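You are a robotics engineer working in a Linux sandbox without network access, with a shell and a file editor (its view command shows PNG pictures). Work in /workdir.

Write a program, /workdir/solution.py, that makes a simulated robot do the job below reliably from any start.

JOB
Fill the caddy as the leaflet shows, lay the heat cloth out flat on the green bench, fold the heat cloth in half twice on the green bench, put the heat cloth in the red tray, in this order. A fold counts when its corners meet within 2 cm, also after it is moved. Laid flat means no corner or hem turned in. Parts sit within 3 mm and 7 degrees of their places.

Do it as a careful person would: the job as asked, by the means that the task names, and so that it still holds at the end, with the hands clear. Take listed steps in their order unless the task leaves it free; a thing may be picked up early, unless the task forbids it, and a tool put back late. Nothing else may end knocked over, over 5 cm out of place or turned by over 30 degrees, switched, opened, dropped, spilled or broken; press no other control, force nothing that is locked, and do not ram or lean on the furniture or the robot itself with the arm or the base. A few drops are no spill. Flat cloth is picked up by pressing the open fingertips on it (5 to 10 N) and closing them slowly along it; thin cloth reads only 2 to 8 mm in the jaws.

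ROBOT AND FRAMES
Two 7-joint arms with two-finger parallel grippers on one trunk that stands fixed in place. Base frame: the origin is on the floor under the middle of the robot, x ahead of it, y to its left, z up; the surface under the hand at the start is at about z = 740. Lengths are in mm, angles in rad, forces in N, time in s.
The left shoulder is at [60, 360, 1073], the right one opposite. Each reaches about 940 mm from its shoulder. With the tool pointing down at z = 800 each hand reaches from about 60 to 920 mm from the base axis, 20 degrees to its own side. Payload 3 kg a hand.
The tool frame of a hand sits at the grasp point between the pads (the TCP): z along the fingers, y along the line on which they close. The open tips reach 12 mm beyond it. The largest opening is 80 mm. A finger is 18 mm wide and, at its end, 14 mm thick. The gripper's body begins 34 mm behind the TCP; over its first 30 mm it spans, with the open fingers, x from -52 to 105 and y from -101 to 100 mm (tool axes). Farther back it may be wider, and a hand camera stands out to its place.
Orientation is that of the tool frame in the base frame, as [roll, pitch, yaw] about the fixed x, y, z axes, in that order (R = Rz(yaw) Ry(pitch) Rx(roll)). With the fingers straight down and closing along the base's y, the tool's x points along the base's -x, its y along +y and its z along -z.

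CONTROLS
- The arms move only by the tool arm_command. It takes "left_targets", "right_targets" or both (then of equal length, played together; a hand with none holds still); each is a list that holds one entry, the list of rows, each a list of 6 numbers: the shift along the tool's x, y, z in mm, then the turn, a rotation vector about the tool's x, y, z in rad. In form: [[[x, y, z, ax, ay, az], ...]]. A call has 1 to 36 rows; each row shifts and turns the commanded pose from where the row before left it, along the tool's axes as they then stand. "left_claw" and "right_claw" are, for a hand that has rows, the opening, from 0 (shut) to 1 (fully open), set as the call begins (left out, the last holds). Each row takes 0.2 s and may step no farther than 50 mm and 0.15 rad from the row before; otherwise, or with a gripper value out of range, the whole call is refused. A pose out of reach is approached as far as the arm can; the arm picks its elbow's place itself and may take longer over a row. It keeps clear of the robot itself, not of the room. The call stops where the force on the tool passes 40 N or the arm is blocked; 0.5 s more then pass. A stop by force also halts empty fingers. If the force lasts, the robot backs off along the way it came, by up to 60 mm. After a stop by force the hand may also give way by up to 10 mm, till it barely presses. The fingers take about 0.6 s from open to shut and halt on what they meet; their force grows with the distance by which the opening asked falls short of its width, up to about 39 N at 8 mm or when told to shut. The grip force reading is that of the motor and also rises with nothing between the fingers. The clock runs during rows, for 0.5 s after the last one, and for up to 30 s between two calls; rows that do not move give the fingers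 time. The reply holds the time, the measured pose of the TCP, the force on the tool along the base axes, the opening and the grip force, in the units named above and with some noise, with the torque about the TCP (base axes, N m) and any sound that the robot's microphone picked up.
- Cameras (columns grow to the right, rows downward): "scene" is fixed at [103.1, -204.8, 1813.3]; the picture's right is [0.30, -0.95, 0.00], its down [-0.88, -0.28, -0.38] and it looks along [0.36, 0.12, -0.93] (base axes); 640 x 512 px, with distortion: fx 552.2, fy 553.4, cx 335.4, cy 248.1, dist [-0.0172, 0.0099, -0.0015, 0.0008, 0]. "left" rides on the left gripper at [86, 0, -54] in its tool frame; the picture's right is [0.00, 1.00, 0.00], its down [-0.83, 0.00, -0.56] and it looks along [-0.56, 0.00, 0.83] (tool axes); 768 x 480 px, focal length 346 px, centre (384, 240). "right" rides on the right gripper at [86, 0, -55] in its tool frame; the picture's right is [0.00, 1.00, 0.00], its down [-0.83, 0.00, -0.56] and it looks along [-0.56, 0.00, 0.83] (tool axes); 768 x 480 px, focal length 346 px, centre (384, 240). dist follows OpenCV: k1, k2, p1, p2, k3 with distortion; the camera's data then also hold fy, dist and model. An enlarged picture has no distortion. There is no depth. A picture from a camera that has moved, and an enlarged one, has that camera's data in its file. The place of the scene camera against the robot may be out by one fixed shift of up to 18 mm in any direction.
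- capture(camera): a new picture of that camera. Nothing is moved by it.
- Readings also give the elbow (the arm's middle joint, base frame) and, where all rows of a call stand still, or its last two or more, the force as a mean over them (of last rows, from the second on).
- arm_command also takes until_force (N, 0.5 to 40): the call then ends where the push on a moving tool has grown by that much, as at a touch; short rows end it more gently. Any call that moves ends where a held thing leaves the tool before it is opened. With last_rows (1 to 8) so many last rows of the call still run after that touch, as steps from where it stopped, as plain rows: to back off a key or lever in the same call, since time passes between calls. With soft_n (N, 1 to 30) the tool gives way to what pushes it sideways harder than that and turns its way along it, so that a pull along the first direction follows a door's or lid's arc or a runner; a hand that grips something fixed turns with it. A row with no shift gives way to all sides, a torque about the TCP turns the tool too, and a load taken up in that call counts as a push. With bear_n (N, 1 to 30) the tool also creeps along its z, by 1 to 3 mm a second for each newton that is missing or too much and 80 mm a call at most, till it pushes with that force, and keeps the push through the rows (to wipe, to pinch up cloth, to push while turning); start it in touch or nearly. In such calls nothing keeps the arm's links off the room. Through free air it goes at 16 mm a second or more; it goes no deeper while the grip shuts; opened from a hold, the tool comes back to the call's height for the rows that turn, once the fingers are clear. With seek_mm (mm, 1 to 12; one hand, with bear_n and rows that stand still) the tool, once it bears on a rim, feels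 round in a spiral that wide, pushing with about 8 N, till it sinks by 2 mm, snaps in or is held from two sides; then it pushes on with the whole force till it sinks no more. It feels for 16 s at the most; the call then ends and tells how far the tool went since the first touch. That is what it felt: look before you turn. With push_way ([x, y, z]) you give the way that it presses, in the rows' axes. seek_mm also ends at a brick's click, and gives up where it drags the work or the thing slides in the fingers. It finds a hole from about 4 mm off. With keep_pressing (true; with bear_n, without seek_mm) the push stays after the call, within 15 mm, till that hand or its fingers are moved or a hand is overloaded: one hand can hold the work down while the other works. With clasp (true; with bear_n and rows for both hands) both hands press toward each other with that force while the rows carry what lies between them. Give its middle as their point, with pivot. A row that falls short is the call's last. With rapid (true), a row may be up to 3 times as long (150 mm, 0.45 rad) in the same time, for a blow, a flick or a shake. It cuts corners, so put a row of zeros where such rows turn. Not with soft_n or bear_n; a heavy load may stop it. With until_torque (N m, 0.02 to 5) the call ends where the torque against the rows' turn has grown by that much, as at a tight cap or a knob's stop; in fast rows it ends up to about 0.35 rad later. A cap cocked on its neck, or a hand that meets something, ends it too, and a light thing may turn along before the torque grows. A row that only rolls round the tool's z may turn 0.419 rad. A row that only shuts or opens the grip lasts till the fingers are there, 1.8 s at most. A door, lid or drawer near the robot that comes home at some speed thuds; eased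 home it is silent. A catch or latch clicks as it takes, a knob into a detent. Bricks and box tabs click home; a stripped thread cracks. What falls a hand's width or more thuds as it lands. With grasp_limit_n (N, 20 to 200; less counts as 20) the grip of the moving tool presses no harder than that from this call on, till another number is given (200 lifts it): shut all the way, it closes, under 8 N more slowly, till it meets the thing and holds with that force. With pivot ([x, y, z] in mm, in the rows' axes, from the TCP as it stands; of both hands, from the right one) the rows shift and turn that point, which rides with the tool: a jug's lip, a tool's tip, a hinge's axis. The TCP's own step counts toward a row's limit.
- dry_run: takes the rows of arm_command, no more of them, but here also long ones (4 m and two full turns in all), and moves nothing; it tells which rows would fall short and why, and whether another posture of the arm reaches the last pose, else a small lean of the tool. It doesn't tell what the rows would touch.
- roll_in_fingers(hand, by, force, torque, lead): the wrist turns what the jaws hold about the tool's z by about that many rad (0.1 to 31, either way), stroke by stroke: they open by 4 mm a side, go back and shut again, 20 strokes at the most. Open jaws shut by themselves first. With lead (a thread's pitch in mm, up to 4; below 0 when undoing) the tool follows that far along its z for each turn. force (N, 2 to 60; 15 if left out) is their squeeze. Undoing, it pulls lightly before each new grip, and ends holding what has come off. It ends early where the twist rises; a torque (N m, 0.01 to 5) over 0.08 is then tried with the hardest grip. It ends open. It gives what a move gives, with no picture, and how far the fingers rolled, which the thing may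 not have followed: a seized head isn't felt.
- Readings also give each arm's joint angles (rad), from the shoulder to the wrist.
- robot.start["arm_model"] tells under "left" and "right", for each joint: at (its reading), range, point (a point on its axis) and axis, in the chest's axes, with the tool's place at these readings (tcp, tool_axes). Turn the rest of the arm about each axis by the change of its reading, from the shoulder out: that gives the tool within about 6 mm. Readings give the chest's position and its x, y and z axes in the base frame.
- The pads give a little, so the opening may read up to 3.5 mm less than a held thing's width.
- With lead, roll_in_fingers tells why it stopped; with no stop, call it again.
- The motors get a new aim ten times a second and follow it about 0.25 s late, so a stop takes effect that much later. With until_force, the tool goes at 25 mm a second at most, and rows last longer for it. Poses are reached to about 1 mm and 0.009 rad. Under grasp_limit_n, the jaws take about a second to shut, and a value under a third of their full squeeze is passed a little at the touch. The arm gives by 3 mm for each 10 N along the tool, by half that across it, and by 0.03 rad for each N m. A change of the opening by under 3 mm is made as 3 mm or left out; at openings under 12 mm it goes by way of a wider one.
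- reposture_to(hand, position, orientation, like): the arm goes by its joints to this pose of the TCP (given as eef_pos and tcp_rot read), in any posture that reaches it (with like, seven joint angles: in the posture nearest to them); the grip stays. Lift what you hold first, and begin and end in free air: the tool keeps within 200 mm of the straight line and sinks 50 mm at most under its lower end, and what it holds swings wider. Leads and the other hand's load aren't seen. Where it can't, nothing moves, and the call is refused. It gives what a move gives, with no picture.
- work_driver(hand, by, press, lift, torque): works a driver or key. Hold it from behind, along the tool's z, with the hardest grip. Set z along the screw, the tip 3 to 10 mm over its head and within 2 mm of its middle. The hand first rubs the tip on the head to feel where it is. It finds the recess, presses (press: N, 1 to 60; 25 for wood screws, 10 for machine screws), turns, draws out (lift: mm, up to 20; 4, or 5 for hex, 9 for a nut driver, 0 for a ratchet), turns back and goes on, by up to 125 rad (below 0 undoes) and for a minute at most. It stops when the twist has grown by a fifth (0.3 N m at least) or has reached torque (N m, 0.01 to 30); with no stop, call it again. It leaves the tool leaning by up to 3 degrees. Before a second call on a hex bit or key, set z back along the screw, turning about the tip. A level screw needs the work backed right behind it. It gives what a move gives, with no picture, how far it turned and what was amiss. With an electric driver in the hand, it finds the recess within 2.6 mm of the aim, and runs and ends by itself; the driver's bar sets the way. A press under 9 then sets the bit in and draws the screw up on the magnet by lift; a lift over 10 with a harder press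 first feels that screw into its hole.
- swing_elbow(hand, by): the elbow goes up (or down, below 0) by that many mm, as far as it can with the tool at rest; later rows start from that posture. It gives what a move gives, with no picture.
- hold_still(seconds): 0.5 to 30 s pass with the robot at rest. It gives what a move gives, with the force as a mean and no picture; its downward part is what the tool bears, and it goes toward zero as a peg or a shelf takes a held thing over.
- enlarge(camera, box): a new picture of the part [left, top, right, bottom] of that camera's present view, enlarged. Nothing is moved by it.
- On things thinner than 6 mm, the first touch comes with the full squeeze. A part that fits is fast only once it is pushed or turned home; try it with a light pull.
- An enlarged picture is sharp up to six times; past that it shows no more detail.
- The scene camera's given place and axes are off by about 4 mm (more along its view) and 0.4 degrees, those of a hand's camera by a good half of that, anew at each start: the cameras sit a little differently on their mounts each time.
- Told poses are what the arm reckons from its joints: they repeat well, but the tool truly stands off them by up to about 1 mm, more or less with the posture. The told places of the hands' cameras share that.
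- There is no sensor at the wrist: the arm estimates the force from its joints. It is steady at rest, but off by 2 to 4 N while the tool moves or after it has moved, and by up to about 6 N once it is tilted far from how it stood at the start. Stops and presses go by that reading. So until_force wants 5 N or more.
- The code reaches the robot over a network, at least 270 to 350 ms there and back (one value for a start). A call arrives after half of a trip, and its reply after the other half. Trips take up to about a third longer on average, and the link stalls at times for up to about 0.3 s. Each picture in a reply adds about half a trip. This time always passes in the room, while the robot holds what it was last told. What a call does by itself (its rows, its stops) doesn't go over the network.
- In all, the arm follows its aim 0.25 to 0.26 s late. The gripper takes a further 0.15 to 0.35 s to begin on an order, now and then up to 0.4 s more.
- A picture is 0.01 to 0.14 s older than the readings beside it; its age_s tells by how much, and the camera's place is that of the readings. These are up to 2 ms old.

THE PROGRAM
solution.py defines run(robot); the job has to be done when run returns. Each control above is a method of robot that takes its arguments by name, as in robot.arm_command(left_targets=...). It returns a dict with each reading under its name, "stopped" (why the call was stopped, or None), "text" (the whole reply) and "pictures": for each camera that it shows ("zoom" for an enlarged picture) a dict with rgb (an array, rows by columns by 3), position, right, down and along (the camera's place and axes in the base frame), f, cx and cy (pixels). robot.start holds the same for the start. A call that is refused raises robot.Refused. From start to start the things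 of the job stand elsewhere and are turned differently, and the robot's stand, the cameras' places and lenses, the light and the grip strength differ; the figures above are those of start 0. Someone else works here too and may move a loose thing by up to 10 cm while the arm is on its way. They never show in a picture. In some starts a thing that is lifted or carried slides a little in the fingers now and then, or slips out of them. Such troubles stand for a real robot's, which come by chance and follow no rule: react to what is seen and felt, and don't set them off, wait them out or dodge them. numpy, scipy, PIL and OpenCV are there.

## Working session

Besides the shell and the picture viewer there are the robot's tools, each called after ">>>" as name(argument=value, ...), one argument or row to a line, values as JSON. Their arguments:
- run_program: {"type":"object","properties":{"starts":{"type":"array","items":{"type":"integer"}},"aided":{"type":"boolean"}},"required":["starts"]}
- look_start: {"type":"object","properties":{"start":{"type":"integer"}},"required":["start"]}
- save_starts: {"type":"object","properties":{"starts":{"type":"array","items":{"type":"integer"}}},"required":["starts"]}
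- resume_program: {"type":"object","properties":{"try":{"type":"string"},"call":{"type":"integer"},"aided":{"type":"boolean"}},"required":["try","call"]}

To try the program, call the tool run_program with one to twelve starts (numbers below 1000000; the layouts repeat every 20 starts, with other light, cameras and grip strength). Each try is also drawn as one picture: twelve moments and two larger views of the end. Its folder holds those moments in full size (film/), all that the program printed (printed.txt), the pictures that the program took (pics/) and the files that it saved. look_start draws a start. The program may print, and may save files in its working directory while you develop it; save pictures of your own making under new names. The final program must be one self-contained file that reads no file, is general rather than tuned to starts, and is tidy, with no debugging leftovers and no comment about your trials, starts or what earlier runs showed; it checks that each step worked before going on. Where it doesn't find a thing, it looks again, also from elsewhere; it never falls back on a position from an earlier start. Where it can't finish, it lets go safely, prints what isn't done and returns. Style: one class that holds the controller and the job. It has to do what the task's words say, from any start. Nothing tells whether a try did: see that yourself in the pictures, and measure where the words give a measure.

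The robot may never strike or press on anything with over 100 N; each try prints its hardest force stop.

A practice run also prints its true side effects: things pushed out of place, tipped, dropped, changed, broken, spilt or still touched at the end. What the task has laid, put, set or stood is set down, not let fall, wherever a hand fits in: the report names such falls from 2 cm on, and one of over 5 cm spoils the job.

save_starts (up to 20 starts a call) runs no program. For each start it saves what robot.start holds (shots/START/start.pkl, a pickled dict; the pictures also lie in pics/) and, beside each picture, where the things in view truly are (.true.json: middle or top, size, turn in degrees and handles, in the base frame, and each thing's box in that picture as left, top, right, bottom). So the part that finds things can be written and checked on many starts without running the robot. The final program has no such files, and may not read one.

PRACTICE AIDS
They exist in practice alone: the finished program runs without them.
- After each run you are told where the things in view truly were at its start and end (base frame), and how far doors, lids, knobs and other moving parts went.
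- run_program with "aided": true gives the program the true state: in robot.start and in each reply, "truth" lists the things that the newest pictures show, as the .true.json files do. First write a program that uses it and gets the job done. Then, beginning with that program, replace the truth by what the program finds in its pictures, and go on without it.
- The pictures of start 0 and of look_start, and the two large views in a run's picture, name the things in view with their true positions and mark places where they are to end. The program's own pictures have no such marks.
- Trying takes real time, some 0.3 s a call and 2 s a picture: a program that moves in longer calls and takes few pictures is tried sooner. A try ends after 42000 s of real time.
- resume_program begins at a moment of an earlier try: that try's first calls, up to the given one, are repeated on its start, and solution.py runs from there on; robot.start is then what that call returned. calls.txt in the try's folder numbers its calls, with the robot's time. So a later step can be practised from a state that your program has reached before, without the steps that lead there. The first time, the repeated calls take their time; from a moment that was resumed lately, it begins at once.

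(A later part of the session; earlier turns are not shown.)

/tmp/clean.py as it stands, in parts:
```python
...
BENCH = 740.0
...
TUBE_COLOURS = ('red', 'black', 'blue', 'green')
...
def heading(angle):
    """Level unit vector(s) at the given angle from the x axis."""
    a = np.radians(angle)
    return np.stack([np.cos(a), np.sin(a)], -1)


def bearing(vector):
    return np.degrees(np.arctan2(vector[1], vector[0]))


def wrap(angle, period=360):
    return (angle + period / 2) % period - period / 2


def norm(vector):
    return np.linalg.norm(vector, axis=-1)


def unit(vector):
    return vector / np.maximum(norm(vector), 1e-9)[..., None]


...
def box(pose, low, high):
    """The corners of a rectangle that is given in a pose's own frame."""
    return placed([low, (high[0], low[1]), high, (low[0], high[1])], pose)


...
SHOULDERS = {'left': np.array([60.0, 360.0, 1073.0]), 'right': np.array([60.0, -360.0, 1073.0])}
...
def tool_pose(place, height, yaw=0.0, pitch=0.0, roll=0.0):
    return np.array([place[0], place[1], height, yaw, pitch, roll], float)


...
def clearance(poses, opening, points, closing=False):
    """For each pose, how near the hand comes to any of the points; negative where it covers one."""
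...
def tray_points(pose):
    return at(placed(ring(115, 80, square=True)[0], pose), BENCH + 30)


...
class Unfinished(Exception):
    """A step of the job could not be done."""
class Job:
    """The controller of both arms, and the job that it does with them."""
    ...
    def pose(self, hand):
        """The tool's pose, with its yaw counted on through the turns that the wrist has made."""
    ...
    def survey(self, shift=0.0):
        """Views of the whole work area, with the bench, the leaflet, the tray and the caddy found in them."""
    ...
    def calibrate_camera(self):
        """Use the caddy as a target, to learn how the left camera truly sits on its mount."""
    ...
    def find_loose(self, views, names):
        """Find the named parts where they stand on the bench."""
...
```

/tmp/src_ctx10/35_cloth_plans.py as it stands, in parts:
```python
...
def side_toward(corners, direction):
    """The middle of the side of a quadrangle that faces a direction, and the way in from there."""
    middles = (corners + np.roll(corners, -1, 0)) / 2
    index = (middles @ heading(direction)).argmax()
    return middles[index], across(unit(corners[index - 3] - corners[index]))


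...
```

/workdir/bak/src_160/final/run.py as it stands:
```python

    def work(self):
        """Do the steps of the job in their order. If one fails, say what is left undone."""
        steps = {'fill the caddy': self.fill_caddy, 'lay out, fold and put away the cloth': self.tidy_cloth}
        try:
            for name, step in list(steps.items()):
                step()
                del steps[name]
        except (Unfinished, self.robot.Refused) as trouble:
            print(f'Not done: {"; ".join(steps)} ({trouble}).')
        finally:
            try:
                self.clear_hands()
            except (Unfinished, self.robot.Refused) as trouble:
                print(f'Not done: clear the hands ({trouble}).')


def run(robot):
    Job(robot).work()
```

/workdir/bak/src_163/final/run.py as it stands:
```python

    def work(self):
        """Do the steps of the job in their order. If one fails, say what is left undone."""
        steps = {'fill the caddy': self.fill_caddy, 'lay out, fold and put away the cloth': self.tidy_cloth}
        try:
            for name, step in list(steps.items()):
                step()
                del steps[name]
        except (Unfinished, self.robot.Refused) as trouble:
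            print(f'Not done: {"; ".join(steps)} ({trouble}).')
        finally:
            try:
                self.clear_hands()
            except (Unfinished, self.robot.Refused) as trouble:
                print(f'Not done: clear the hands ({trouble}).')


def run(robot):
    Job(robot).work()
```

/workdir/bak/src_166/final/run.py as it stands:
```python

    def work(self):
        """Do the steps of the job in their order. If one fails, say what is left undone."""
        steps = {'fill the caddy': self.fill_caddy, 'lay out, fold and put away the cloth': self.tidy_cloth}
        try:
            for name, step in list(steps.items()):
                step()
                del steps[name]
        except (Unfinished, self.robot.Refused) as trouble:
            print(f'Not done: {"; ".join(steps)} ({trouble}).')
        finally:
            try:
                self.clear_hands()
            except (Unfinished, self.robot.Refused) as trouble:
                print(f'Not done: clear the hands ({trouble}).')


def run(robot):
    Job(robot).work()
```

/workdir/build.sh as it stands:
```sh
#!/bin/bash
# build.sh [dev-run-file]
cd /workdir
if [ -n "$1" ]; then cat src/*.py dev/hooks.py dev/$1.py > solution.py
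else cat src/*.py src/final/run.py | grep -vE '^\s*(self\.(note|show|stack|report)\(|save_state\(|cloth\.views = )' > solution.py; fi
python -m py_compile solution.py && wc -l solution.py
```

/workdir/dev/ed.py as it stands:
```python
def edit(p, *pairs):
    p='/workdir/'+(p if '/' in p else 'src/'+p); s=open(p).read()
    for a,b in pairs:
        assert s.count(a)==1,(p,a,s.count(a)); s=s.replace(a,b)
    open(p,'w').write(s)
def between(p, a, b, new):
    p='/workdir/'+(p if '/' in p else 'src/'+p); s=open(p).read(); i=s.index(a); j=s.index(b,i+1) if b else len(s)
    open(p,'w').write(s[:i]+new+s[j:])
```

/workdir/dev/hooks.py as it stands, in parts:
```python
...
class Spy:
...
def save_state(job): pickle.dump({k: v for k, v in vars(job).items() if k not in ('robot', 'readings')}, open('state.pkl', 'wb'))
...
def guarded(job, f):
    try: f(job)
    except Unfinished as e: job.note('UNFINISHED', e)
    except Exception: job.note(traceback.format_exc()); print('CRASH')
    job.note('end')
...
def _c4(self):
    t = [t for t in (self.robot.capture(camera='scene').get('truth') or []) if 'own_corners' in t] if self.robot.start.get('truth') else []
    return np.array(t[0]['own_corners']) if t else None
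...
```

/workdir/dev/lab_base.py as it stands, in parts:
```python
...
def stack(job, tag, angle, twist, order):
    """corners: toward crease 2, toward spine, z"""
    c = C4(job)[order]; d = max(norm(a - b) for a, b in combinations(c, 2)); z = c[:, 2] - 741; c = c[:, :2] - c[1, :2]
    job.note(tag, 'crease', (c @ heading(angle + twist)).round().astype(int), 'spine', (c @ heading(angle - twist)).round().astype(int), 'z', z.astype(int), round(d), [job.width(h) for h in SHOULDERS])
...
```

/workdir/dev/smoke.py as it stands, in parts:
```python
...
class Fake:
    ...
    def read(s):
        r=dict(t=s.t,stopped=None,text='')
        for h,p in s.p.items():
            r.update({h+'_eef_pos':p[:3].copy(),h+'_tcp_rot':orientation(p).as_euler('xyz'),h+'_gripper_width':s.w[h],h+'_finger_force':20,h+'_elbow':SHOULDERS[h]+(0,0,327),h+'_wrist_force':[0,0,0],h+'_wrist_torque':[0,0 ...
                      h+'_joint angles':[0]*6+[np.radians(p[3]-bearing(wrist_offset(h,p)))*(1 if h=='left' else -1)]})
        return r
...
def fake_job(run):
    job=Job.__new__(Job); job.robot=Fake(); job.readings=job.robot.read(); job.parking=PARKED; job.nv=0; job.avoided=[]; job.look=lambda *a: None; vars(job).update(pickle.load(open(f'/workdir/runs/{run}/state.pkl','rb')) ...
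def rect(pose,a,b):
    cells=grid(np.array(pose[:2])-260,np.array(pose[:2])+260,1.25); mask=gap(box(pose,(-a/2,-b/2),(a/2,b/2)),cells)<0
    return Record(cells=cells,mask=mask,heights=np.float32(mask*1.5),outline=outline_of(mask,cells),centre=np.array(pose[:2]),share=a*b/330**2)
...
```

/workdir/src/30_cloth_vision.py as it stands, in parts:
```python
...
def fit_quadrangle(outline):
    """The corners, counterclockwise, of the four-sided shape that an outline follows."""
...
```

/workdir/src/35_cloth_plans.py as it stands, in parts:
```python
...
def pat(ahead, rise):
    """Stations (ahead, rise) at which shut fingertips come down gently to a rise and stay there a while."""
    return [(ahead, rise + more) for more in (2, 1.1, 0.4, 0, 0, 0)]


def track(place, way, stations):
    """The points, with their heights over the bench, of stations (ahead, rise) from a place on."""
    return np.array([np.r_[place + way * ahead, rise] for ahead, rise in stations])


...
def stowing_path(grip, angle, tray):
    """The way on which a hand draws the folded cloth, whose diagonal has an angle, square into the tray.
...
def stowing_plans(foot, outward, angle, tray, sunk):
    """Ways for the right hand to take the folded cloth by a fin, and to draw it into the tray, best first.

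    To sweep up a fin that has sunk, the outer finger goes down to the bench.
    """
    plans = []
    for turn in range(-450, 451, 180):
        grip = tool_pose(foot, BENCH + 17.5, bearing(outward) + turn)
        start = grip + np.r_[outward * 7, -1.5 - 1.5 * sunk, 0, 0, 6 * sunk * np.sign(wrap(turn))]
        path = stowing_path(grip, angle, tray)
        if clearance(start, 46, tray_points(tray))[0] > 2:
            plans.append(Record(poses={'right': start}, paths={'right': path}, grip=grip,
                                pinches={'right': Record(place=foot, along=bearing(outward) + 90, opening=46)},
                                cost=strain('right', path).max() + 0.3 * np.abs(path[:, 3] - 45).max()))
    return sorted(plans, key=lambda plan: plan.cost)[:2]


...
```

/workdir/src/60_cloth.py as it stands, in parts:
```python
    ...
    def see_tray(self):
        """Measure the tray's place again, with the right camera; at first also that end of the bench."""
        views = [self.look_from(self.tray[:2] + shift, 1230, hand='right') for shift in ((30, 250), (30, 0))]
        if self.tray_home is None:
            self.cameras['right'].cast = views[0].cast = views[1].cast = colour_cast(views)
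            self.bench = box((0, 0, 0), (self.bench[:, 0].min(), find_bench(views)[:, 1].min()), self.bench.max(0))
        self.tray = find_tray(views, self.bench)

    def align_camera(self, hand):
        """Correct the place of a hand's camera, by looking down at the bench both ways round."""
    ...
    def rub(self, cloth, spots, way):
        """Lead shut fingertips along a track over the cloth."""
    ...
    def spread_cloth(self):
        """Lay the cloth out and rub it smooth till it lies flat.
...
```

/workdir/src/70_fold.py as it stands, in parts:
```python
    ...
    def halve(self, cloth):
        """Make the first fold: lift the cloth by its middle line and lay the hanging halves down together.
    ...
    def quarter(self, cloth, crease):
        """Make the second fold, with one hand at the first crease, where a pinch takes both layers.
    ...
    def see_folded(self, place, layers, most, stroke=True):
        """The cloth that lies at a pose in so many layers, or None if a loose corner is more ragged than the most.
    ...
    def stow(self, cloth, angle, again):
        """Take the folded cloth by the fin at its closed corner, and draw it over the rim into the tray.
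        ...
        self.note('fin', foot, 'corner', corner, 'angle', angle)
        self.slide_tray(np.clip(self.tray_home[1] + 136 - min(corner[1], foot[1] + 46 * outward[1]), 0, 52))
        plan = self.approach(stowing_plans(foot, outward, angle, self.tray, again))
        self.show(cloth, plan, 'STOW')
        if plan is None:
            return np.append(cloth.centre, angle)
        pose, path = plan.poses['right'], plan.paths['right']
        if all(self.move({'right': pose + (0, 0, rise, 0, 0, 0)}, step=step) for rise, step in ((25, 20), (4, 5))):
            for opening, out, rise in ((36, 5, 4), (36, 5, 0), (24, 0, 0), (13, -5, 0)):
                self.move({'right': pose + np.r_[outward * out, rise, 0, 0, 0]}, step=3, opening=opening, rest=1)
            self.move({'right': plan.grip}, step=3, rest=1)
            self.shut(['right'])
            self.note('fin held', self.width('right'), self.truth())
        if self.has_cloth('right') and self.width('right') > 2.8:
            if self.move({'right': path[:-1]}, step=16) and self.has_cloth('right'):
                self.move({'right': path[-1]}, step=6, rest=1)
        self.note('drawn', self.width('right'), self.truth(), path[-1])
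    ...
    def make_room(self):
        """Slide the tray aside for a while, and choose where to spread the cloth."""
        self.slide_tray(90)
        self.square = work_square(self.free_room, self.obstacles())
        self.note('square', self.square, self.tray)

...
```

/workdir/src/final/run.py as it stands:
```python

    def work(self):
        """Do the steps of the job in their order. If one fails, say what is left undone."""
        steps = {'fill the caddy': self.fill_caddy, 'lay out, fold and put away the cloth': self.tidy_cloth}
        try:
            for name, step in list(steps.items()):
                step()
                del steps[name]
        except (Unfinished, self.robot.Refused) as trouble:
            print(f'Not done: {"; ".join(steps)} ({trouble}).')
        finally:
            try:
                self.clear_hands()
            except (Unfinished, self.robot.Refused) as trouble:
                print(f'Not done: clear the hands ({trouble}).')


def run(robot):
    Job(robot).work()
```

```bash
cd /workdir && python - <<'E'
exec(open('dev/ed.py').read())
edit('35_cloth_plans.py',
("""    for turn in range(-450, 451, 180):
        grip = tool_pose(foot, BENCH + 17.5, bearing(outward) + turn)
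        start = grip + np.r_[outward * 7, -1.5 - 1.5 * sunk, 0, 0, 6 * sunk * np.sign(wrap(turn))]
        path = stowing_path(grip, angle, tray)
        if clearance(start, 46, tray_points(tray))[0] > 2:
""","""    for turn in range(-450, 451, 180):
        grip = tool_pose(foot, BENCH + 17.5, bearing(outward) + turn)
        starts = np.array([grip + np.r_[outward * out, -1.5 - roll / 4, 0, 0, roll * np.sign(wrap(turn))]
                           for out, roll in ((7, 3 + 3 * sunk), (3, 3 + 3 * sunk), (1, 0))])
        path = stowing_path(grip, angle, tray)
        for start in starts[clearance(starts, 46, tray_points(tray)) > 2][:1]:
"""),
("    To sweep up a fin that has sunk, the outer finger goes down to the bench.","    The outer finger goes lower than the inner one; to sweep up a fin that has sunk, down to the bench."))
edit('70_fold.py',("(24, 0, 0), (13, -5, 0)):","(24, 0, 0), (13, -5, 0), (8, -7, 0)):"))
E
cat > dev/run_lab3.py <<'E'
# cloth-only lab: parts stay where they stand
_room = Job.room_at
def room_at(self, cells):
    r = _room(self, cells)
    for p in (self.loose if self.tray_home is not None else []): r = np.minimum(r, norm(cells - p.pose[:2]) - 25)
    return r
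Job.room_at = room_at
def prepare(job):
    views = job.survey(); job.calibrate_camera()
    job.find_loose(views, list(TUBE_COLOURS + ('candle', 'candle', 'block', 'glue')))
    job.see_tray()
    for hand in SHOULDERS: job.align_camera(hand)
    job.see_tray()
    job.tray_home = job.tray; job.make_room(); save_state(job); job.note('ATTEMPT', 0)
def run(robot): guarded(Job(Spy(robot)), body)
START = int(os.getcwd().split('start')[-1]) if 'start' in os.getcwd() else 0
LIMIT = 480
_see = Job.see_cloth
def _limited(self, place):
    if self.readings['t'] > LIMIT + getattr(self, 'grace', 0): raise Unfinished('dev time limit')
    return _see(self, place)
Job.see_cloth = _limited
def rot_now(job):
    X = _c4(job); I, B, A = job.inner, job.lower, {0, 1, 2, 3}
    X = X[[list(s)[0] for s in ((A - I) & B, I & B, I - B, A - I - B)]]
    a, tw = job.qplan.place[2], job.qplan.twist
    r = -X[:, :2] @ (heading(a + tw) - heading(a - tw)) / 2
    return (r[2:].sum() - r[:2].sum()) / 2, X
TESTS = dict(A=(120, 120, 3.5, 12), B=(135, 14, 3.5, 12), C=(35, 135, 3.5, 12), D=(130, 70, 2.5, 12), F=(142, 142, 3.5, 10), G=(135, 8, 6, 14))
def drag(job, cloth, name):
    a, tw = job.qplan.place[2], job.qplan.twist
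    corners = fit_quadrangle(cloth.outline); C = corners[(corners @ heading(a)).argmax()]
    u, v = side_toward(cloth, a + tw)[1], side_toward(cloth, a - tw)[1]
    rot, X0 = rot_now(job); p, q, rise, length = TESTS[name]
    sign = 1 if rot > -1 else -1
    way = unit(-q * u + p * v) * sign
    P = C + p * u + (q + 8 * (sign < 0 and q < 20)) * v
    job.rub(cloth, track(P, way, [(0, rise + 6)] + pat(0, rise)[:4] + [(length * s, rise) for s in (0.25, 0.5, 0.75, 1, 1)]), way)
    r1, X1 = rot_now(job)
    tang = unit(-u + v) * sign
    job.note('DRAG', name, sign, round(rot, 1), '->', round(r1, 1), 'along', ((X1 - X0)[:, :2] @ tang).round(1), 'out', ((X1 - X0)[:, :2] @ unit(u + v)).round(1), 'z', (X1[:, 2] - 741).round(),
             'D', *[round(max(norm(i - j) for i, j in combinations(X, 2))) for X in (X0, X1)])
def body(job):
    prepare(job)
    cloth = job.spread_cloth(); job.grace = 500
    place = job.halve(cloth)
    if place is None: return
    cloth = job.see_folded(place, 2, 26, stroke=False)
    place = cloth and job.quarter(cloth, place[2])
    if place is None: return
    cloth = job.see_folded(place, 4, 60, stroke=False)
    if cloth is None: return
    save_state(job)
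    for name in np.roll(list(TESTS), START % 6):
        if job.readings['t'] < 660: drag(job, cloth, name)
    job.stack('dragged')
    if job.readings['t'] < 690:
        cloth = job.see_folded(place, 4, 60, stroke=False)
        place = job.stow(cloth, place[2], False); job.qplan.place = place; job.stack('stowed')
E
cat dev/smoke.py | head -60; ./build.sh run_lab3
```

```text
import os,subprocess; subprocess.run(['/workdir/build.sh',os.environ.get('B','run_all')]); os.makedirs('/tmp/smoke',exist_ok=True); os.chdir('/tmp/smoke'); open('log.txt','w')
exec(open('/workdir/dev/steps.py').read()); exec(open('/workdir/solution.py').read())
PARKED={'left': tool_pose((400, 330), 1080, -40), 'right': tool_pose((400, -350), 1080, 20)}
class Fake:
    Refused=KeyError; start={}
    def __init__(s): s.p={h:PARKED[h].copy() for h in PARKED}; s.w={h:80 for h in PARKED}; s.t=0
    def hold_still(s,**k): return s.read()
    def read(s):
        r=dict(t=s.t,stopped=None,text='')
        for h,p in s.p.items():
            r.update({h+'_eef_pos':p[:3].copy(),h+'_tcp_rot':orientation(p).as_euler('xyz'),h+'_gripper_width':s.w[h],h+'_finger_force':20,h+'_elbow':SHOULDERS[h]+(0,0,327),h+'_wrist_force':[0,0,0],h+'_wrist_torque':[0,0,0],
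                      h+'_joint angles':[0]*6+[np.radians(p[3]-bearing(wrist_offset(h,p)))*(1 if h=='left' else -1)]})
        return r
    def arm_command(s,**k):
        for h in s.p:
            rows=k.get(h+'_targets',[[]])[0]; assert len(rows)<=36
            for r in rows:
                r=np.array(r); assert norm(r[:3])<=(150 if k.get("rapid") else 50) and norm(r[3:])<=0.15,r
                R=orientation(s.p[h]); e=(R*Rotation.from_rotvec(r[3:])*DOWN.inv()).as_euler('ZYX',degrees=True); e[0]=s.p[h][3]+wrap(e[0]-s.p[h][3]); s.p[h]=np.r_[s.p[h][:3]+R.apply(r[:3]),e]
            if h+'_claw' in k: s.w[h]=max(k[h+'_claw']*80,6)
            s.t+=0.2*len(rows)
        return s.read()
    def dry_run(s,**k): return dict(text='every row is in reach')
def fake_job(run):
    job=Job.__new__(Job); job.robot=Fake(); job.readings=job.robot.read(); job.parking=PARKED; job.nv=0; job.avoided=[]; job.look=lambda *a: None; vars(job).update(pickle.load(open(f'/workdir/runs/{run}/state.pkl','rb'))); return job
def rect(pose,a,b):
    cells=grid(np.array(pose[:2])-260,np.array(pose[:2])+260,1.25); mask=gap(box(pose,(-a/2,-b/2),(a/2,b/2)),cells)<0
    return Record(cells=cells,mask=mask,heights=np.float32(mask*1.5),outline=outline_of(mask,cells),centre=np.array(pose[:2]),share=a*b/330**2)
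def _sh(s,c,p,t=''):
    if t=='HALVE': s.hp=(round(wrap(bearing(p.poses['left']-p.poses['right'])-s.square[2],180)),round(p.turn))
Job.show=_sh
def _cloth_w(s, **k):
    r=_ac(s, **k)
    for h in s.p:
        if s.w[h]==6: s.w[h]=4.8
    return s.read()
_ac=Fake.arm_command; Fake.arm_command=_cloth_w
if __name__=='__main__':
  for run in sys.argv[1:]:
    job=fake_job(run); t=time.time(); job.loose=[]; job.tray=np.array(job.tray if job.tray_home is None else job.tray_home); job.tray_home=job.tray.copy(); job.bench=box((0,0,0),(job.bench[:,0].min(),job.tray[1]-232),job.bench.max(0)); job.truth=lambda: None
    _st=Job.slide_tray; asides=[]
    def slide(a):
        asides.append(round(a)); job.see_tray=lambda: setattr(job,'tray',job.tray_home-(0,a,0)); _st(job,a)
    job.slide_tray=slide; job.make_room()
    c=rect(job.square,330,330); c.outline=c.outline+0.03*(c.outline-c.centre)[:,::-1]*(1,0)
    job.see_cloth=lambda p: c; job.see_corner=lambda *a: 30; job.released=[]; upper_side=lambda *a: np.array(eval(os.environ.get('UP','(0,0)'))); job.bias=float(os.environ.get("BIAS",45))
    h=job.halve(c); q=job.quarter(rect(h,165,330),h[2])
    q=job.qplan; ok=q and job.stow(rect(np.r_[q.place[:2],q.place[2]+45],165,165),q.place[2],True); job.slide_tray(0)
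    print(run[4:],job.tray.round(),'sq',job.square,'half',h.round(),job.hp,'q',q and (q.place.round(),int(q.twist),*[(a[0],int(p[4]),q.paths[a][2][:2].round(),round(q.cost)) for a,p in q.poses.items()]),q and (ok-job.tray).round(),asides,round(time.time()-t,1))
    if os.environ.get('Q'): continue
    job.make_room(); job.note=lambda *a: None; t=time.time()
    c=rect(job.square,330,305); c.share=.93; res=[]
    job.show=lambda c,p,t='': res.append((t,p and len(p.poses),p and round(p.cost),p and round(norm(np.ptp([x[:2] for x in p.poses.values()],axis=0)))))
    for f in find_flaws(c): job.rub(c,stroking(f),f.way); f.lack=10; job.rub(c,pressing(f),f.way)
    c=rect(job.square,330,330); job.relay(c,hem_choices(c,find_holds(c)),True); c=rect(job.square+(0,0,45),420,90); job.released=[placed((190,0),job.square+(0,0,45))]; job.relay(c,bundle_choices(c,find_holds(c),job.released))
    c=rect(q.place+(0,0,45),168,168); job.unfold(q.place); print('   ',res,round(time.time()-t,1))
2651 solution.py
```

```bash
cd /workdir && cat > /tmp/t1.py <<'E'
import os; os.environ['B']='run_lab3'
__name__='x'
exec(open('/workdir/dev/smoke.py').read())
for run in open('/workdir/dev/layout_runs.txt').read().split()[:3]:
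    job=fake_job(run); job.loose=[]; job.tray=np.array(job.tray if job.tray_home is None else job.tray_home); job.tray_home=job.tray.copy(); job.bench=box((0,0,0),(job.bench[:,0].min(),job.tray[1]-232),job.bench.max(0)); job.truth=lambda: None
    _st=Job.slide_tray
    def slide(a):
        job.see_tray=lambda: setattr(job,'tray',job.tray_home-(0,a,0)); _st(job,a)
    job.slide_tray=slide; job.make_room(); c=rect(job.square,330,330); job.released=[]; job.bias=45
    _c4=lambda j: None
    h=job.halve(c); place=job.quarter(rect(h,165,330),h[2]); job.inner={0,1}; job.lower={1,2}
    _c4=lambda j: np.random.rand(4,3)*10
    cl=rect(np.r_[place[:2],place[2]+45],165,165); t=job.readings['t']
    for n in TESTS: drag(job,cl,n)
    print(run, job.readings['t']-t)
    for ag in (False,True):
        p=job.stow(cl,place[2],ag); print(p-job.tray)
    job.qplan.place=p; job.stack('stowed')
print(os.popen('grep -E "DRAG|stack|rubstop" /tmp/smoke/log.txt | tail -5').read())
E
time python /tmp/t1.py; ./build.sh run_lab3
```

```text
2651 solution.py
133_start240 91.9999999999999
[  -6.04   -3.88 -134.08]
[  -6.04   -3.88 -134.08]
132_start221 85.39999999999989
[  -5.14   -4.76 -134.84]
[  -5.14   -4.76 -134.84]
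133_start242 87.19999999999986
[  -5.14   -4.76 -134.84]
[  -5.14   -4.76 -134.84]
[173] rubstop None
[178] DRAG F 1 0.9 -> 2.1 along [ 2.2  5.9 -0.7  5.6] out [ 3.2  5.7  1.2 -3.8] z [-731. -740. -734. -735.] D 8 9
[186] rubstop None
[192] DRAG G 1 2.7 -> 1.5 along [-3.2  0.8  1.7 -0.6] out [-4.3 -0.3  2.5  1.9] z [-740. -739. -740. -737.] D 10 7
[250] stack stowed -45 [6 0 8 3] [ 1  0 -1 -4] [-740 -737 -734 -733] 9 8 18.0

2651 solution.py
real	0m11.261s
user	0m11.235s
sys	0m0.200s
```

>>> run_program(
  starts=[492,493,494,495,496,497,498,499,500,503,507,510],
  aided=true,
)

```text
start 492: the program ran to its end; ended at 754 s after 316 calls; force stops 1, the hardest at 52 N; side effects: none; picture: runs/167_start492/film.png
truly, at the start (base frame, mm): wooden caddy middle [473.0, 296.0, 757.0], turned -10.0 degrees; green stringer tube middle [582.0, 468.0, 797.0], turned -111.0 degrees; red stringer tube middle [610.0, 372.0, 797.0], turned -72.0 degrees; blue stringer tube middle [611.0, 309.0, 797.0], turned -105.0 degrees; black stringer tube middle [621.0, 246.0, 797.0], turned -100.0 degrees; short candle middle [458.0, 558.0, 779.0], turned -105.0 degrees; short candle middle [402.0, 422.0, 779.0], turned -64.0 degrees; candle block middle [449.0, 185.0, 765.0], turned 178.0 degrees; glue bottle middle [509.0, 158.0, 784.0], turned -104.0 degrees; heat cloth middle [556.0, -5.0, 760.0], its own corners [[575.0, 80.0, 741.0], [473.0, -22.0, 741.0], [504.0, -140.0, 741.0], [664.0, 49.0, 769.0]], 31% lying open; green bench top [620.0, 43.0, 740.0], turned 90.0 degrees; kit tray top [490.0, -335.0, 744.0], turned -90.0 degrees; leaflet middle [751.0, 257.0, 873.0], turned -91.0 degrees; red tray middle [490.0, -335.0, 755.0], turned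 -90.0 degrees
truly, at the end (base frame, mm): wooden caddy middle [473.0, 296.0, 757.0], turned -10.0 degrees; green stringer tube middle [582.0, 468.0, 797.0], turned -111.0 degrees; red stringer tube middle [610.0, 372.0, 797.0], turned -72.0 degrees; blue stringer tube middle [611.0, 309.0, 797.0], turned -105.0 degrees; black stringer tube middle [621.0, 246.0, 797.0], turned -100.0 degrees; short candle middle [402.0, 422.0, 779.0], turned -64.0 degrees; candle block middle [449.0, 185.0, 765.0], turned 178.0 degrees; glue bottle middle [509.0, 158.0, 784.0], turned -104.0 degrees; heat cloth middle [481.0, -375.0, 748.0], its own corners [[553.0, -287.0, 746.0], [560.0, -296.0, 756.0], [554.0, -292.0, 757.0], [551.0, -286.0, 745.0]], 27% lying open; green bench top [620.0, 43.0, 740.0], turned 90.0 degrees; kit tray top [490.0, -382.0, 744.0], turned -90.0 degrees; red tray middle [490.0, -382.0, 755.0], turned -90.0 degrees; leaflet middle [751.0, 257.0, 873.0], turned -91.0 degrees

start 493: the program ran to its end; ended at 514 s after 203 calls; force stops 0; side effects: kit tray was pushed out of place; picture: runs/167_start493/film.png
truly, at the start (base frame, mm): wooden caddy middle [434.0, 157.0, 757.0], turned -64.0 degrees; green stringer tube middle [513.0, 323.0, 797.0], turned -61.0 degrees; red stringer tube middle [577.0, 330.0, 797.0], turned -77.0 degrees; blue stringer tube middle [555.0, 253.0, 797.0], turned -76.0 degrees; black stringer tube middle [595.0, 168.0, 797.0], turned -117.0 degrees; short candle middle [292.0, 378.0, 779.0], turned -63.0 degrees; short candle middle [433.0, 373.0, 779.0], turned -110.0 degrees; candle block middle [311.0, 76.0, 765.0], turned -175.0 degrees; glue bottle middle [300.0, 159.0, 784.0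], turned -57.0 degrees; heat cloth middle [472.0, -73.0, 758.0], its own corners [[408.0, 42.0, 742.0], [391.0, -92.0, 744.0], [482.0, -220.0, 741.0], [561.0, 18.0, 741.0]], 36% lying open; green bench top [570.0, -57.0, 740.0], turned 90.0 degrees; kit tray top [440.0, -435.0, 744.0], turned -90.0 degrees; leaflet middle [757.0, 215.0, 873.0], turned -94.0 degrees; red tray middle [440.0, -435.0, 755.0], turned -90.0 degrees
truly, at the end (base frame, mm): wooden caddy middle [434.0, 157.0, 757.0], turned -64.0 degrees; green stringer tube middle [513.0, 323.0, 797.0], turned -61.0 degrees; red stringer tube middle [577.0, 330.0, 797.0], turned -77.0 degrees; blue stringer tube middle [555.0, 253.0, 797.0], turned -76.0 degrees; black stringer tube middle [595.0, 168.0, 797.0], turned -117.0 degrees; short candle middle [292.0, 378.0, 779.0], turned -63.0 degrees; short candle middle [433.0, 373.0, 779.0], turned -110.0 degrees; candle block middle [311.0, 76.0, 765.0], turned -175.0 degrees; glue bottle middle [300.0, 159.0, 784.0], turned -57.0 degrees; heat cloth middle [484.0, -134.0, 741.0], its own corners [[265.0, -41.0, 745.0], [395.0, -347.0, 741.0], [702.0, -217.0, 741.0], [574.0, 76.0, 741.0]], 100% lying open; green bench top [570.0, -57.0, 740.0], turned 90.0 degrees; kit tray top [440.0, -521.0, 744.0], turned -90.0 degrees; leaflet middle [757.0, 215.0, 873.0], turned -94.0 degrees; red tray middle [440.0, -521.0, 755.0], turned -90.0 degrees

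start 494: the program ran to its end; ended at 511 s after 205 calls; force stops 1, the hardest at 46 N; side effects: kit tray was pushed out of place; picture: runs/167_start494/film.png
truly, at the start (base frame, mm): wooden caddy middle [509.0, 473.0, 757.0], turned 88.0 degrees; green stringer tube middle [600.0, 277.0, 797.0], turned -82.0 degrees; red stringer tube middle [542.0, 294.0, 797.0], turned -83.0 degrees; blue stringer tube middle [666.0, 150.0, 797.0], turned -113.0 degrees; black stringer tube middle [661.0, 247.0, 797.0], turned -76.0 degrees; short candle middle [417.0, 464.0, 779.0], turned -115.0 degrees; short candle middle [429.0, 338.0, 779.0], turned -78.0 degrees; candle block middle [605.0, 425.0, 765.0], turned 99.0 degrees; glue bottle middle [537.0, 239.0, 784.0], turned 91.0 degrees; heat cloth middle [547.0, -53.0, 759.0], its own corners [[515.0, 38.0, 748.0], [447.0, -61.0, 751.0], [546.0, -197.0, 741.0], [639.0, -23.0, 741.0]], 34% lying open; green bench top [670.0, -7.0, 740.0], turned 90.0 degrees; kit tray top [540.0, -385.0, 744.0], turned -90.0 degrees; leaflet middle [850.0, 299.0, 873.0], turned -101.0 degrees; red tray middle [540.0, -385.0, 755.0], turned -90.0 degrees
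truly, at the end (base frame, mm): wooden caddy middle [509.0, 473.0, 757.0], turned 88.0 degrees; green stringer tube middle [600.0, 277.0, 797.0], turned -82.0 degrees; red stringer tube middle [542.0, 294.0, 797.0], turned -83.0 degrees; blue stringer tube middle [666.0, 150.0, 797.0], turned -113.0 degrees; black stringer tube middle [661.0, 247.0, 797.0], turned -76.0 degrees; short candle middle [417.0, 464.0, 779.0], turned -115.0 degrees; short candle middle [429.0, 338.0, 779.0], turned -78.0 degrees; candle block middle [605.0, 425.0, 765.0], turned 99.0 degrees; glue bottle middle [537.0, 239.0, 784.0], turned 91.0 degrees; heat cloth middle [567.0, -106.0, 741.0], its own corners [[401.0, 57.0, 741.0], [401.0, -273.0, 749.0], [733.0, -259.0, 741.0], [707.0, 28.0, 741.0]], 98% lying open; green bench top [670.0, -7.0, 740.0], turned 90.0 degrees; kit tray top [541.0, -469.0, 744.0], turned -90.0 degrees; red tray middle [541.0, -469.0, 755.0], turned -90.0 degrees

start 495: the program ran to its end; ended at 678 s after 283 calls; force stops 0; side effects: none; picture: runs/167_start495/film.png
truly, at the start (base frame, mm): wooden caddy middle [396.0, 235.0, 757.0], turned -165.0 degrees; green stringer tube middle [642.0, 458.0, 797.0], turned -66.0 degrees; red stringer tube middle [553.0, 395.0, 797.0], turned -90.0 degrees; blue stringer tube middle [550.0, 313.0, 797.0], turned -81.0 degrees; black stringer tube middle [554.0, 253.0, 797.0], turned -112.0 degrees; short candle middle [328.0, 518.0, 779.0], turned -118.0 degrees; short candle middle [266.0, 372.0, 779.0], turned -93.0 degrees; candle block middle [416.0, 361.0, 765.0], turned -73.0 degrees; glue bottle middle [415.0, 455.0, 784.0], turned -114.0 degrees; heat cloth middle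 [448.0, 10.0, 760.0], its own corners [[416.0, 89.0, 767.0], [362.0, -9.0, 745.0], [439.0, -131.0, 741.0], [575.0, 85.0, 741.0]], 34% lying open; green bench top [570.0, 43.0, 740.0], turned 90.0 degrees; kit tray top [440.0, -335.0, 744.0], turned -90.0 degrees; leaflet middle [773.0, 340.0, 873.0], turned -91.0 degrees; red tray middle [440.0, -335.0, 755.0], turned -90.0 degrees
truly, at the end (base frame, mm): wooden caddy middle [396.0, 235.0, 757.0], turned -165.0 degrees; green stringer tube middle [642.0, 458.0, 797.0], turned -66.0 degrees; red stringer tube middle [553.0, 395.0, 797.0], turned -90.0 degrees; blue stringer tube middle [550.0, 313.0, 797.0], turned -81.0 degrees; black stringer tube middle [554.0, 253.0, 797.0], turned -112.0 degrees; short candle middle [328.0, 518.0, 779.0], turned -118.0 degrees; short candle middle [266.0, 372.0, 779.0], turned -93.0 degrees; candle block middle [416.0, 361.0, 765.0], turned -73.0 degrees; glue bottle middle [415.0, 455.0, 784.0], turned -114.0 degrees; heat cloth middle [447.0, -370.0, 747.0], its own corners [[537.0, -299.0, 746.0], [538.0, -304.0, 745.0], [531.0, -299.0, 749.0], [531.0, -292.0, 748.0]], 27% lying open; green bench top [570.0, 43.0, 740.0], turned 90.0 degrees; kit tray top [440.0, -362.0, 744.0], turned -90.0 degrees; red tray middle [440.0, -362.0, 755.0], turned -90.0 degrees; leaflet middle [773.0, 340.0, 873.0], turned -91.0 degrees

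start 496: the program ran to its end; ended at 745 s after 316 calls; force stops 0; side effects: none; picture: runs/167_start496/film.png
truly, at the start (base frame, mm): wooden caddy middle [519.0, 327.0, 757.0], turned -82.0 degrees; green stringer tube middle [617.0, 415.0, 797.0], turned -101.0 degrees; red stringer tube middle [622.0, 293.0, 797.0], turned -71.0 degrees; blue stringer tube middle [617.0, 201.0, 797.0], turned -62.0 degrees; black stringer tube middle [615.0, 124.0, 797.0], turned -69.0 degrees; short candle middle [412.0, 466.0, 779.0], turned -113.0 degrees; short candle middle [356.0, 261.0, 779.0], turned -127.0 degrees; candle block middle [559.0, 172.0, 765.0], turned -37.0 degrees; glue bottle middle [445.0, 543.0, 784.0], turned 109.0 degrees; heat cloth middle [537.0, -24.0, 759.0], its own corners [[526.0, 71.0, 747.0], [455.0, -52.0, 741.0], [499.0, -168.0, 741.0], [672.0, 14.0, 741.0]], 30% lying open; green bench top [670.0, -7.0, 740.0], turned 90.0 degrees; kit tray top [540.0, -385.0, 744.0], turned -90.0 degrees; leaflet middle [829.0, 302.0, 873.0], turned -99.0 degrees; red tray middle [540.0, -385.0, 755.0], turned -90.0 degrees
truly, at the end (base frame, mm): wooden caddy middle [519.0, 327.0, 757.0], turned -82.0 degrees; green stringer tube middle [617.0, 415.0, 797.0], turned -101.0 degrees; red stringer tube middle [622.0, 293.0, 797.0], turned -71.0 degrees; blue stringer tube middle [617.0, 201.0, 797.0], turned -62.0 degrees; black stringer tube middle [615.0, 124.0, 797.0], turned -69.0 degrees; short candle middle [412.0, 466.0, 779.0], turned -113.0 degrees; short candle middle [356.0, 261.0, 779.0], turned -127.0 degrees; candle block middle [559.0, 172.0, 765.0], turned -37.0 degrees; heat cloth middle [612.0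, -159.0, 744.0], its own corners [[579.0, -54.0, 745.0], [578.0, -51.0, 741.0], [573.0, -53.0, 742.0], [583.0, -50.0, 745.0]], 26% lying open; green bench top [670.0, -7.0, 740.0], turned 90.0 degrees; kit tray top [545.0, -429.0, 744.0], turned -88.0 degrees; red tray middle [545.0, -429.0, 755.0], turned -88.0 degrees

start 497: the program ran to its end; ended at 711 s after 323 calls; force stops 0; side effects: none; picture: runs/167_start497/film.png
truly, at the start (base frame, mm): wooden caddy middle [512.0, 123.0, 757.0], turned 175.0 degrees; green stringer tube middle [654.0, 379.0, 797.0], turned -55.0 degrees; red stringer tube middle [597.0, 215.0, 797.0], turned -72.0 degrees; blue stringer tube middle [625.0, 320.0, 797.0], turned -81.0 degrees; black stringer tube middle [775.0, 93.0, 797.0], turned -86.0 degrees; short candle middle [499.0, 434.0, 779.0], turned -122.0 degrees; short candle middle [500.0, 377.0, 779.0], turned -97.0 degrees; candle block middle [413.0, 454.0, 765.0], turned -136.0 degrees; glue bottle middle [629.0, 451.0, 784.0], turned 21.0 degrees; heat cloth middle [622.0, -56.0, 759.0], its own corners [[585.0, 23.0, 746.0], [533.0, -115.0, 741.0], [651.0, -112.0, 769.0], [701.0, -36.0, 741.0]], 32% lying open; green bench top [670.0, -7.0, 740.0], turned 90.0 degrees; kit tray top [540.0, -385.0, 744.0], turned -90.0 degrees; leaflet middle [835.0, 364.0, 873.0], turned -97.0 degrees; red tray middle [540.0, -385.0, 755.0], turned -90.0 degrees
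truly, at the end (base frame, mm): wooden caddy middle [512.0, 123.0, 757.0], turned 175.0 degrees; green stringer tube middle [654.0, 379.0, 797.0], turned -55.0 degrees; red stringer tube middle [597.0, 215.0, 797.0], turned -72.0 degrees; blue stringer tube middle [625.0, 320.0, 797.0], turned -81.0 degrees; black stringer tube middle [775.0, 93.0, 797.0], turned -86.0 degrees; short candle middle [499.0, 434.0, 779.0], turned -122.0 degrees; short candle middle [500.0, 377.0, 779.0], turned -97.0 degrees; candle block middle [413.0, 454.0, 765.0], turned -136.0 degrees; glue bottle middle [629.0, 451.0, 784.0], turned 21.0 degrees; heat cloth middle [533.0, -430.0, 747.0], its own corners [[606.0, -344.0, 746.0], [613.0, -347.0, 748.0], [608.0, -349.0, 750.0], [603.0, -342.0, 745.0]], 27% lying open; green bench top [670.0, -7.0, 740.0], turned 90.0 degrees; kit tray top [540.0, -435.0, 744.0], turned -90.0 degrees; red tray middle [540.0, -435.0, 755.0], turned -90.0 degrees

start 498: the program ran to its end; ended at 493 s after 205 calls; force stops 1, the hardest at 44 N; side effects: kit tray was pushed out of place; picture: runs/167_start498/film.png
truly, at the start (base frame, mm): wooden caddy middle [499.0, 246.0, 757.0], turned -61.0 degrees; green stringer tube middle [542.0, 391.0, 797.0], turned -92.0 degrees; red stringer tube middle [613.0, 413.0, 797.0], turned -76.0 degrees; blue stringer tube middle [666.0, 189.0, 797.0], turned -113.0 degrees; black stringer tube middle [646.0, 279.0, 797.0], turned -71.0 degrees; short candle middle [448.0, 481.0, 779.0], turned -109.0 degrees; short candle middle [405.0, 381.0, 779.0], turned -57.0 degrees; candle block middle [335.0, 321.0, 765.0], turned -173.0 degrees; glue bottle middle [351.0,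 153.0, 784.0], turned 48.0 degrees; heat cloth middle [537.0, 56.0, 761.0], its own corners [[473.0, 130.0, 751.0], [480.0, -6.0, 741.0], [583.0, -83.0, 741.0], [626.0, 169.0, 742.0]], 35% lying open; green bench top [620.0, 43.0, 740.0], turned 90.0 degrees; kit tray top [490.0, -335.0, 744.0], turned -90.0 degrees; leaflet middle [811.0, 289.0, 873.0], turned -91.0 degrees; red tray middle [490.0, -335.0, 755.0], turned -90.0 degrees
truly, at the end (base frame, mm): wooden caddy middle [499.0, 246.0, 757.0], turned -61.0 degrees; green stringer tube middle [542.0, 391.0, 797.0], turned -92.0 degrees; red stringer tube middle [613.0, 413.0, 797.0], turned -76.0 degrees; blue stringer tube middle [666.0, 189.0, 797.0], turned -113.0 degrees; black stringer tube middle [646.0, 279.0, 797.0], turned -71.0 degrees; short candle middle [405.0, 381.0, 779.0], turned -57.0 degrees; candle block middle [335.0, 321.0, 765.0], turned -173.0 degrees; glue bottle middle [351.0, 153.0, 784.0], turned 48.0 degrees; heat cloth middle [507.0, -81.0, 742.0], its own corners [[311.0, 56.0, 741.0], [368.0, -260.0, 741.0], [697.0, -224.0, 741.0], [642.0, 105.0, 748.0]], 98% lying open; green bench top [620.0, 43.0, 740.0], turned 90.0 degrees; kit tray top [490.0, -424.0, 744.0], turned -90.0 degrees; red tray middle [490.0, -424.0, 755.0], turned -90.0 degrees

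start 499: the program ran to its end; ended at 698 s after 307 calls; force stops 0; side effects: none; picture: runs/167_start499/film.png
truly, at the start (base frame, mm): wooden caddy middle [578.0, 426.0, 757.0], turned 76.0 degrees; green stringer tube middle [776.0, 330.0, 797.0], turned -57.0 degrees; red stringer tube middle [631.0, 206.0, 797.0], turned -79.0 degrees; blue stringer tube middle [681.0, 282.0, 797.0], turned -117.0 degrees; black stringer tube middle [722.0, 161.0, 797.0], turned -107.0 degrees; short candle middle [415.0, 391.0, 779.0], turned -85.0 degrees; short candle middle [462.0, 390.0, 779.0], turned -52.0 degrees; candle block middle [571.0, 244.0, 765.0], turned -140.0 degrees; glue bottle middle [776.0, 179.0, 784.0], turned 174.0 degrees; heat cloth middle [570.0, -36.0, 760.0], its own corners [[539.0, 56.0, 749.0], [489.0, -58.0, 742.0], [560.0, -187.0, 741.0], [682.0, 15.0, 741.0]], 32% lying open; green bench top [720.0, -7.0, 740.0], turned 90.0 degrees; kit tray top [590.0, -385.0, 744.0], turned -90.0 degrees; red tray middle [590.0, -385.0, 755.0], turned -90.0 degrees
truly, at the end (base frame, mm): wooden caddy middle [578.0, 426.0, 757.0], turned 76.0 degrees; green stringer tube middle [776.0, 330.0, 797.0], turned -57.0 degrees; red stringer tube middle [631.0, 206.0, 797.0], turned -79.0 degrees; blue stringer tube middle [681.0, 282.0, 797.0], turned -117.0 degrees; black stringer tube middle [722.0, 161.0, 797.0], turned -107.0 degrees; short candle middle [415.0, 391.0, 779.0], turned -85.0 degrees; short candle middle [462.0, 390.0, 779.0], turned -52.0 degrees; candle block middle [571.0, 244.0, 765.0], turned -140.0 degrees; glue bottle middle [776.0, 179.0, 784.0], turned 174.0 degrees; heat cloth middle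 [582.0, -397.0, 747.0], its own corners [[660.0, -314.0, 752.0], [654.0, -313.0, 745.0], [659.0, -314.0, 748.0], [664.0, -317.0, 749.0]], 27% lying open; green bench top [720.0, -7.0, 740.0], turned 90.0 degrees; kit tray top [589.0, -398.0, 744.0], turned -90.0 degrees; red tray middle [589.0, -398.0, 755.0], turned -90.0 degrees

start 500: the program ran to its end; ended at 487 s after 207 calls; force stops 1, the hardest at 76 N; side effects: kit tray was pushed out of place; picture: runs/167_start500/film.png
truly, at the start (base frame, mm): wooden caddy middle [434.0, 250.0, 757.0], turned 25.0 degrees; green stringer tube middle [587.0, 342.0, 797.0], turned -82.0 degrees; red stringer tube middle [608.0, 216.0, 797.0], turned -75.0 degrees; blue stringer tube middle [428.0, 53.0, 797.0], turned -102.0 degrees; black stringer tube middle [591.0, 126.0, 797.0], turned -124.0 degrees; short candle middle [283.0, 350.0, 779.0], turned -97.0 degrees; short candle middle [257.0, 141.0, 779.0], turned -62.0 degrees; candle block middle [532.0, 37.0, 765.0], turned -132.0 degrees; glue bottle middle [347.0, -111.0, 784.0], turned 85.0 degrees; heat cloth middle [491.0, -115.0, 759.0], its own corners [[451.0, -11.0, 741.0], [424.0, -156.0, 753.0], [492.0, -268.0, 753.0], [606.0, -71.0, 741.0]], 37% lying open; green bench top [570.0, -107.0, 740.0], turned 90.0 degrees; kit tray top [440.0, -485.0, 744.0], turned -90.0 degrees; leaflet middle [771.0, 85.0, 873.0], turned -80.0 degrees; red tray middle [440.0, -485.0, 755.0], turned -90.0 degrees
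truly, at the end (base frame, mm): wooden caddy middle [434.0, 250.0, 757.0], turned 25.0 degrees; green stringer tube middle [587.0, 342.0, 797.0], turned -82.0 degrees; red stringer tube middle [608.0, 216.0, 797.0], turned -75.0 degrees; blue stringer tube middle [428.0, 53.0, 797.0], turned -102.0 degrees; black stringer tube middle [591.0, 126.0, 797.0], turned -124.0 degrees; short candle middle [283.0, 350.0, 779.0], turned -97.0 degrees; short candle middle [257.0, 141.0, 779.0], turned -62.0 degrees; candle block middle [532.0, 37.0, 765.0], turned -132.0 degrees; glue bottle middle [394.0, -110.0, 754.0], turned 100.0 degrees; heat cloth middle [488.0, -185.0, 743.0], its own corners [[321.0, -42.0, 741.0], [330.0, -360.0, 741.0], [662.0, -337.0, 745.0], [607.0, -40.0, 741.0]], 96% lying open; green bench top [570.0, -107.0, 740.0], turned 90.0 degrees; kit tray top [441.0, -572.0, 744.0], turned -90.0 degrees; red tray middle [441.0, -572.0, 755.0], turned -90.0 degrees

start 503: the program ran to its end; ended at 754 s after 329 calls; force stops 0; side effects: none; picture: runs/167_start503/film.png
truly, at the start (base frame, mm): wooden caddy middle [455.0, 296.0, 757.0], turned -107.0 degrees; green stringer tube middle [437.0, 440.0, 797.0], turned -109.0 degrees; red stringer tube middle [579.0, 364.0, 797.0], turned -104.0 degrees; blue stringer tube middle [564.0, 216.0, 797.0], turned -107.0 degrees; black stringer tube middle [669.0, 171.0, 797.0], turned -62.0 degrees; short candle middle [345.0, 414.0, 779.0], turned -54.0 degrees; short candle middle [427.0, 501.0, 779.0], turned -60.0 degrees; candle block middle [261.0, 315.0, 765.0], turned -32.0 degrees; glue bottle middle [310.0, 158.0, 784.0], turned 168.0 degrees; heat cloth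 middle [496.0, 13.0, 762.0], its own corners [[455.0, 98.0, 749.0], [431.0, -33.0, 743.0], [518.0, -133.0, 741.0], [519.0, 81.0, 741.0]], 29% lying open; green bench top [570.0, 43.0, 740.0], turned 90.0 degrees; kit tray top [440.0, -335.0, 744.0], turned -90.0 degrees; leaflet middle [714.0, 423.0, 873.0], turned -91.0 degrees; red tray middle [440.0, -335.0, 755.0], turned -90.0 degrees
truly, at the end (base frame, mm): wooden caddy middle [455.0, 296.0, 757.0], turned -107.0 degrees; green stringer tube middle [437.0, 440.0, 797.0], turned -109.0 degrees; red stringer tube middle [579.0, 364.0, 797.0], turned -104.0 degrees; blue stringer tube middle [564.0, 216.0, 797.0], turned -107.0 degrees; black stringer tube middle [669.0, 171.0, 797.0], turned -62.0 degrees; short candle middle [345.0, 414.0, 779.0], turned -54.0 degrees; short candle middle [427.0, 501.0, 779.0], turned -60.0 degrees; candle block middle [261.0, 315.0, 765.0], turned -32.0 degrees; glue bottle middle [310.0, 158.0, 784.0], turned 168.0 degrees; heat cloth middle [447.0, -360.0, 747.0], its own corners [[536.0, -290.0, 746.0], [541.0, -296.0, 745.0], [530.0, -289.0, 751.0], [527.0, -279.0, 750.0]], 27% lying open; green bench top [570.0, 43.0, 740.0], turned 90.0 degrees; kit tray top [440.0, -351.0, 744.0], turned -90.0 degrees; red tray middle [440.0, -351.0, 755.0], turned -90.0 degrees; leaflet middle [714.0, 423.0, 873.0], turned -91.0 degrees

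start 507: the program ran to its end; ended at 754 s after 327 calls; force stops 2, the hardest at 69 N; side effects: none; picture: runs/167_start507/film.png
truly, at the start (base frame, mm): wooden caddy middle [425.0, 160.0, 757.0], turned -64.0 degrees; green stringer tube middle [485.0, 374.0, 797.0], turned -63.0 degrees; red stringer tube middle [594.0, 285.0, 797.0], turned -114.0 degrees; blue stringer tube middle [574.0, 229.0, 797.0], turned -60.0 degrees; black stringer tube middle [554.0, 113.0, 797.0], turned -92.0 degrees; short candle middle [424.0, 359.0, 779.0], turned -79.0 degrees; short candle middle [279.0, 314.0, 779.0], turned -125.0 degrees; candle block middle [618.0, 75.0, 765.0], turned 82.0 degrees; glue bottle middle [508.0, 303.0, 784.0], turned 15.0 degrees; heat cloth middle [498.0, -114.0, 763.0], its own corners [[503.0, -34.0, 741.0], [423.0, -134.0, 741.0], [492.0, -257.0, 741.0], [569.0, -38.0, 741.0]], 26% lying open; green bench top [570.0, -57.0, 740.0], turned 90.0 degrees; kit tray top [440.0, -435.0, 744.0], turned -90.0 degrees; leaflet middle [774.0, 292.0, 873.0], turned -85.0 degrees; red tray middle [440.0, -435.0, 755.0], turned -90.0 degrees
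truly, at the end (base frame, mm): wooden caddy middle [425.0, 160.0, 757.0], turned -64.0 degrees; green stringer tube middle [485.0, 374.0, 797.0], turned -63.0 degrees; red stringer tube middle [594.0, 285.0, 797.0], turned -114.0 degrees; blue stringer tube middle [574.0, 229.0, 797.0], turned -60.0 degrees; black stringer tube middle [554.0, 113.0, 797.0], turned -92.0 degrees; short candle middle [424.0, 359.0, 779.0], turned -79.0 degrees; short candle middle [279.0, 314.0, 779.0], turned -125.0 degrees; candle block middle [618.0, 75.0, 765.0], turned 82.0 degrees; glue bottle middle [508.0, 303.0, 784.0], turned 15.0 degrees; heat cloth middle [451.0, -483.0, 749.0], its own corners [[542.0, -412.0, 748.0], [538.0, -413.0, 747.0], [535.0, -413.0, 745.0], [542.0, -440.0, 761.0]], 26% lying open; green bench top [570.0, -57.0, 740.0], turned 90.0 degrees; kit tray top [440.0, -467.0, 744.0], turned -90.0 degrees; red tray middle [440.0, -467.0, 755.0], turned -90.0 degrees

start 510: the program ran to its end; ended at 587 s after 237 calls; force stops 0; side effects: kit tray was pushed out of place; picture: runs/167_start510/film.png
truly, at the start (base frame, mm): wooden caddy middle [469.0, 394.0, 757.0], turned 88.0 degrees; green stringer tube middle [564.0, 405.0, 797.0], turned -91.0 degrees; red stringer tube middle [567.0, 348.0, 797.0], turned -87.0 degrees; blue stringer tube middle [515.0, 185.0, 797.0], turned -56.0 degrees; black stringer tube middle [507.0, 238.0, 797.0], turned -64.0 degrees; short candle middle [290.0, 385.0, 779.0], turned -112.0 degrees; short candle middle [366.0, 433.0, 779.0], turned -116.0 degrees; candle block middle [412.0, 204.0, 765.0], turned -146.0 degrees; glue bottle middle [269.0, 275.0, 784.0], turned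 101.0 degrees; heat cloth middle [508.0, -64.0, 759.0], its own corners [[496.0, -3.0, 741.0], [446.0, -122.0, 747.0], [509.0, -206.0, 741.0], [565.0, 8.0, 741.0]], 30% lying open; kit tray top [440.0, -385.0, 744.0], turned -90.0 degrees; leaflet middle [709.0, 362.0, 873.0], turned -87.0 degrees
truly, at the end (base frame, mm): wooden caddy middle [469.0, 394.0, 757.0], turned 88.0 degrees; green stringer tube middle [564.0, 405.0, 797.0], turned -91.0 degrees; red stringer tube middle [567.0, 348.0, 797.0], turned -87.0 degrees; blue stringer tube middle [515.0, 185.0, 797.0], turned -56.0 degrees; black stringer tube middle [507.0, 238.0, 797.0], turned -64.0 degrees; short candle middle [290.0, 385.0, 779.0], turned -112.0 degrees; short candle middle [366.0, 433.0, 779.0], turned -116.0 degrees; candle block middle [412.0, 204.0, 765.0], turned -146.0 degrees; glue bottle middle [269.0, 275.0, 784.0], turned 101.0 degrees; heat cloth middle [548.0, -171.0, 744.0], its own corners [[653.0, -129.0, 742.0], [650.0, -125.0, 741.0], [640.0, -112.0, 744.0], [641.0, -109.0, 741.0]], 26% lying open; green bench top [570.0, -7.0, 740.0], turned 90.0 degrees; kit tray top [441.0, -469.0, 744.0], turned -90.0 degrees; red tray middle [441.0, -469.0, 755.0], turned -90.0 degrees
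```

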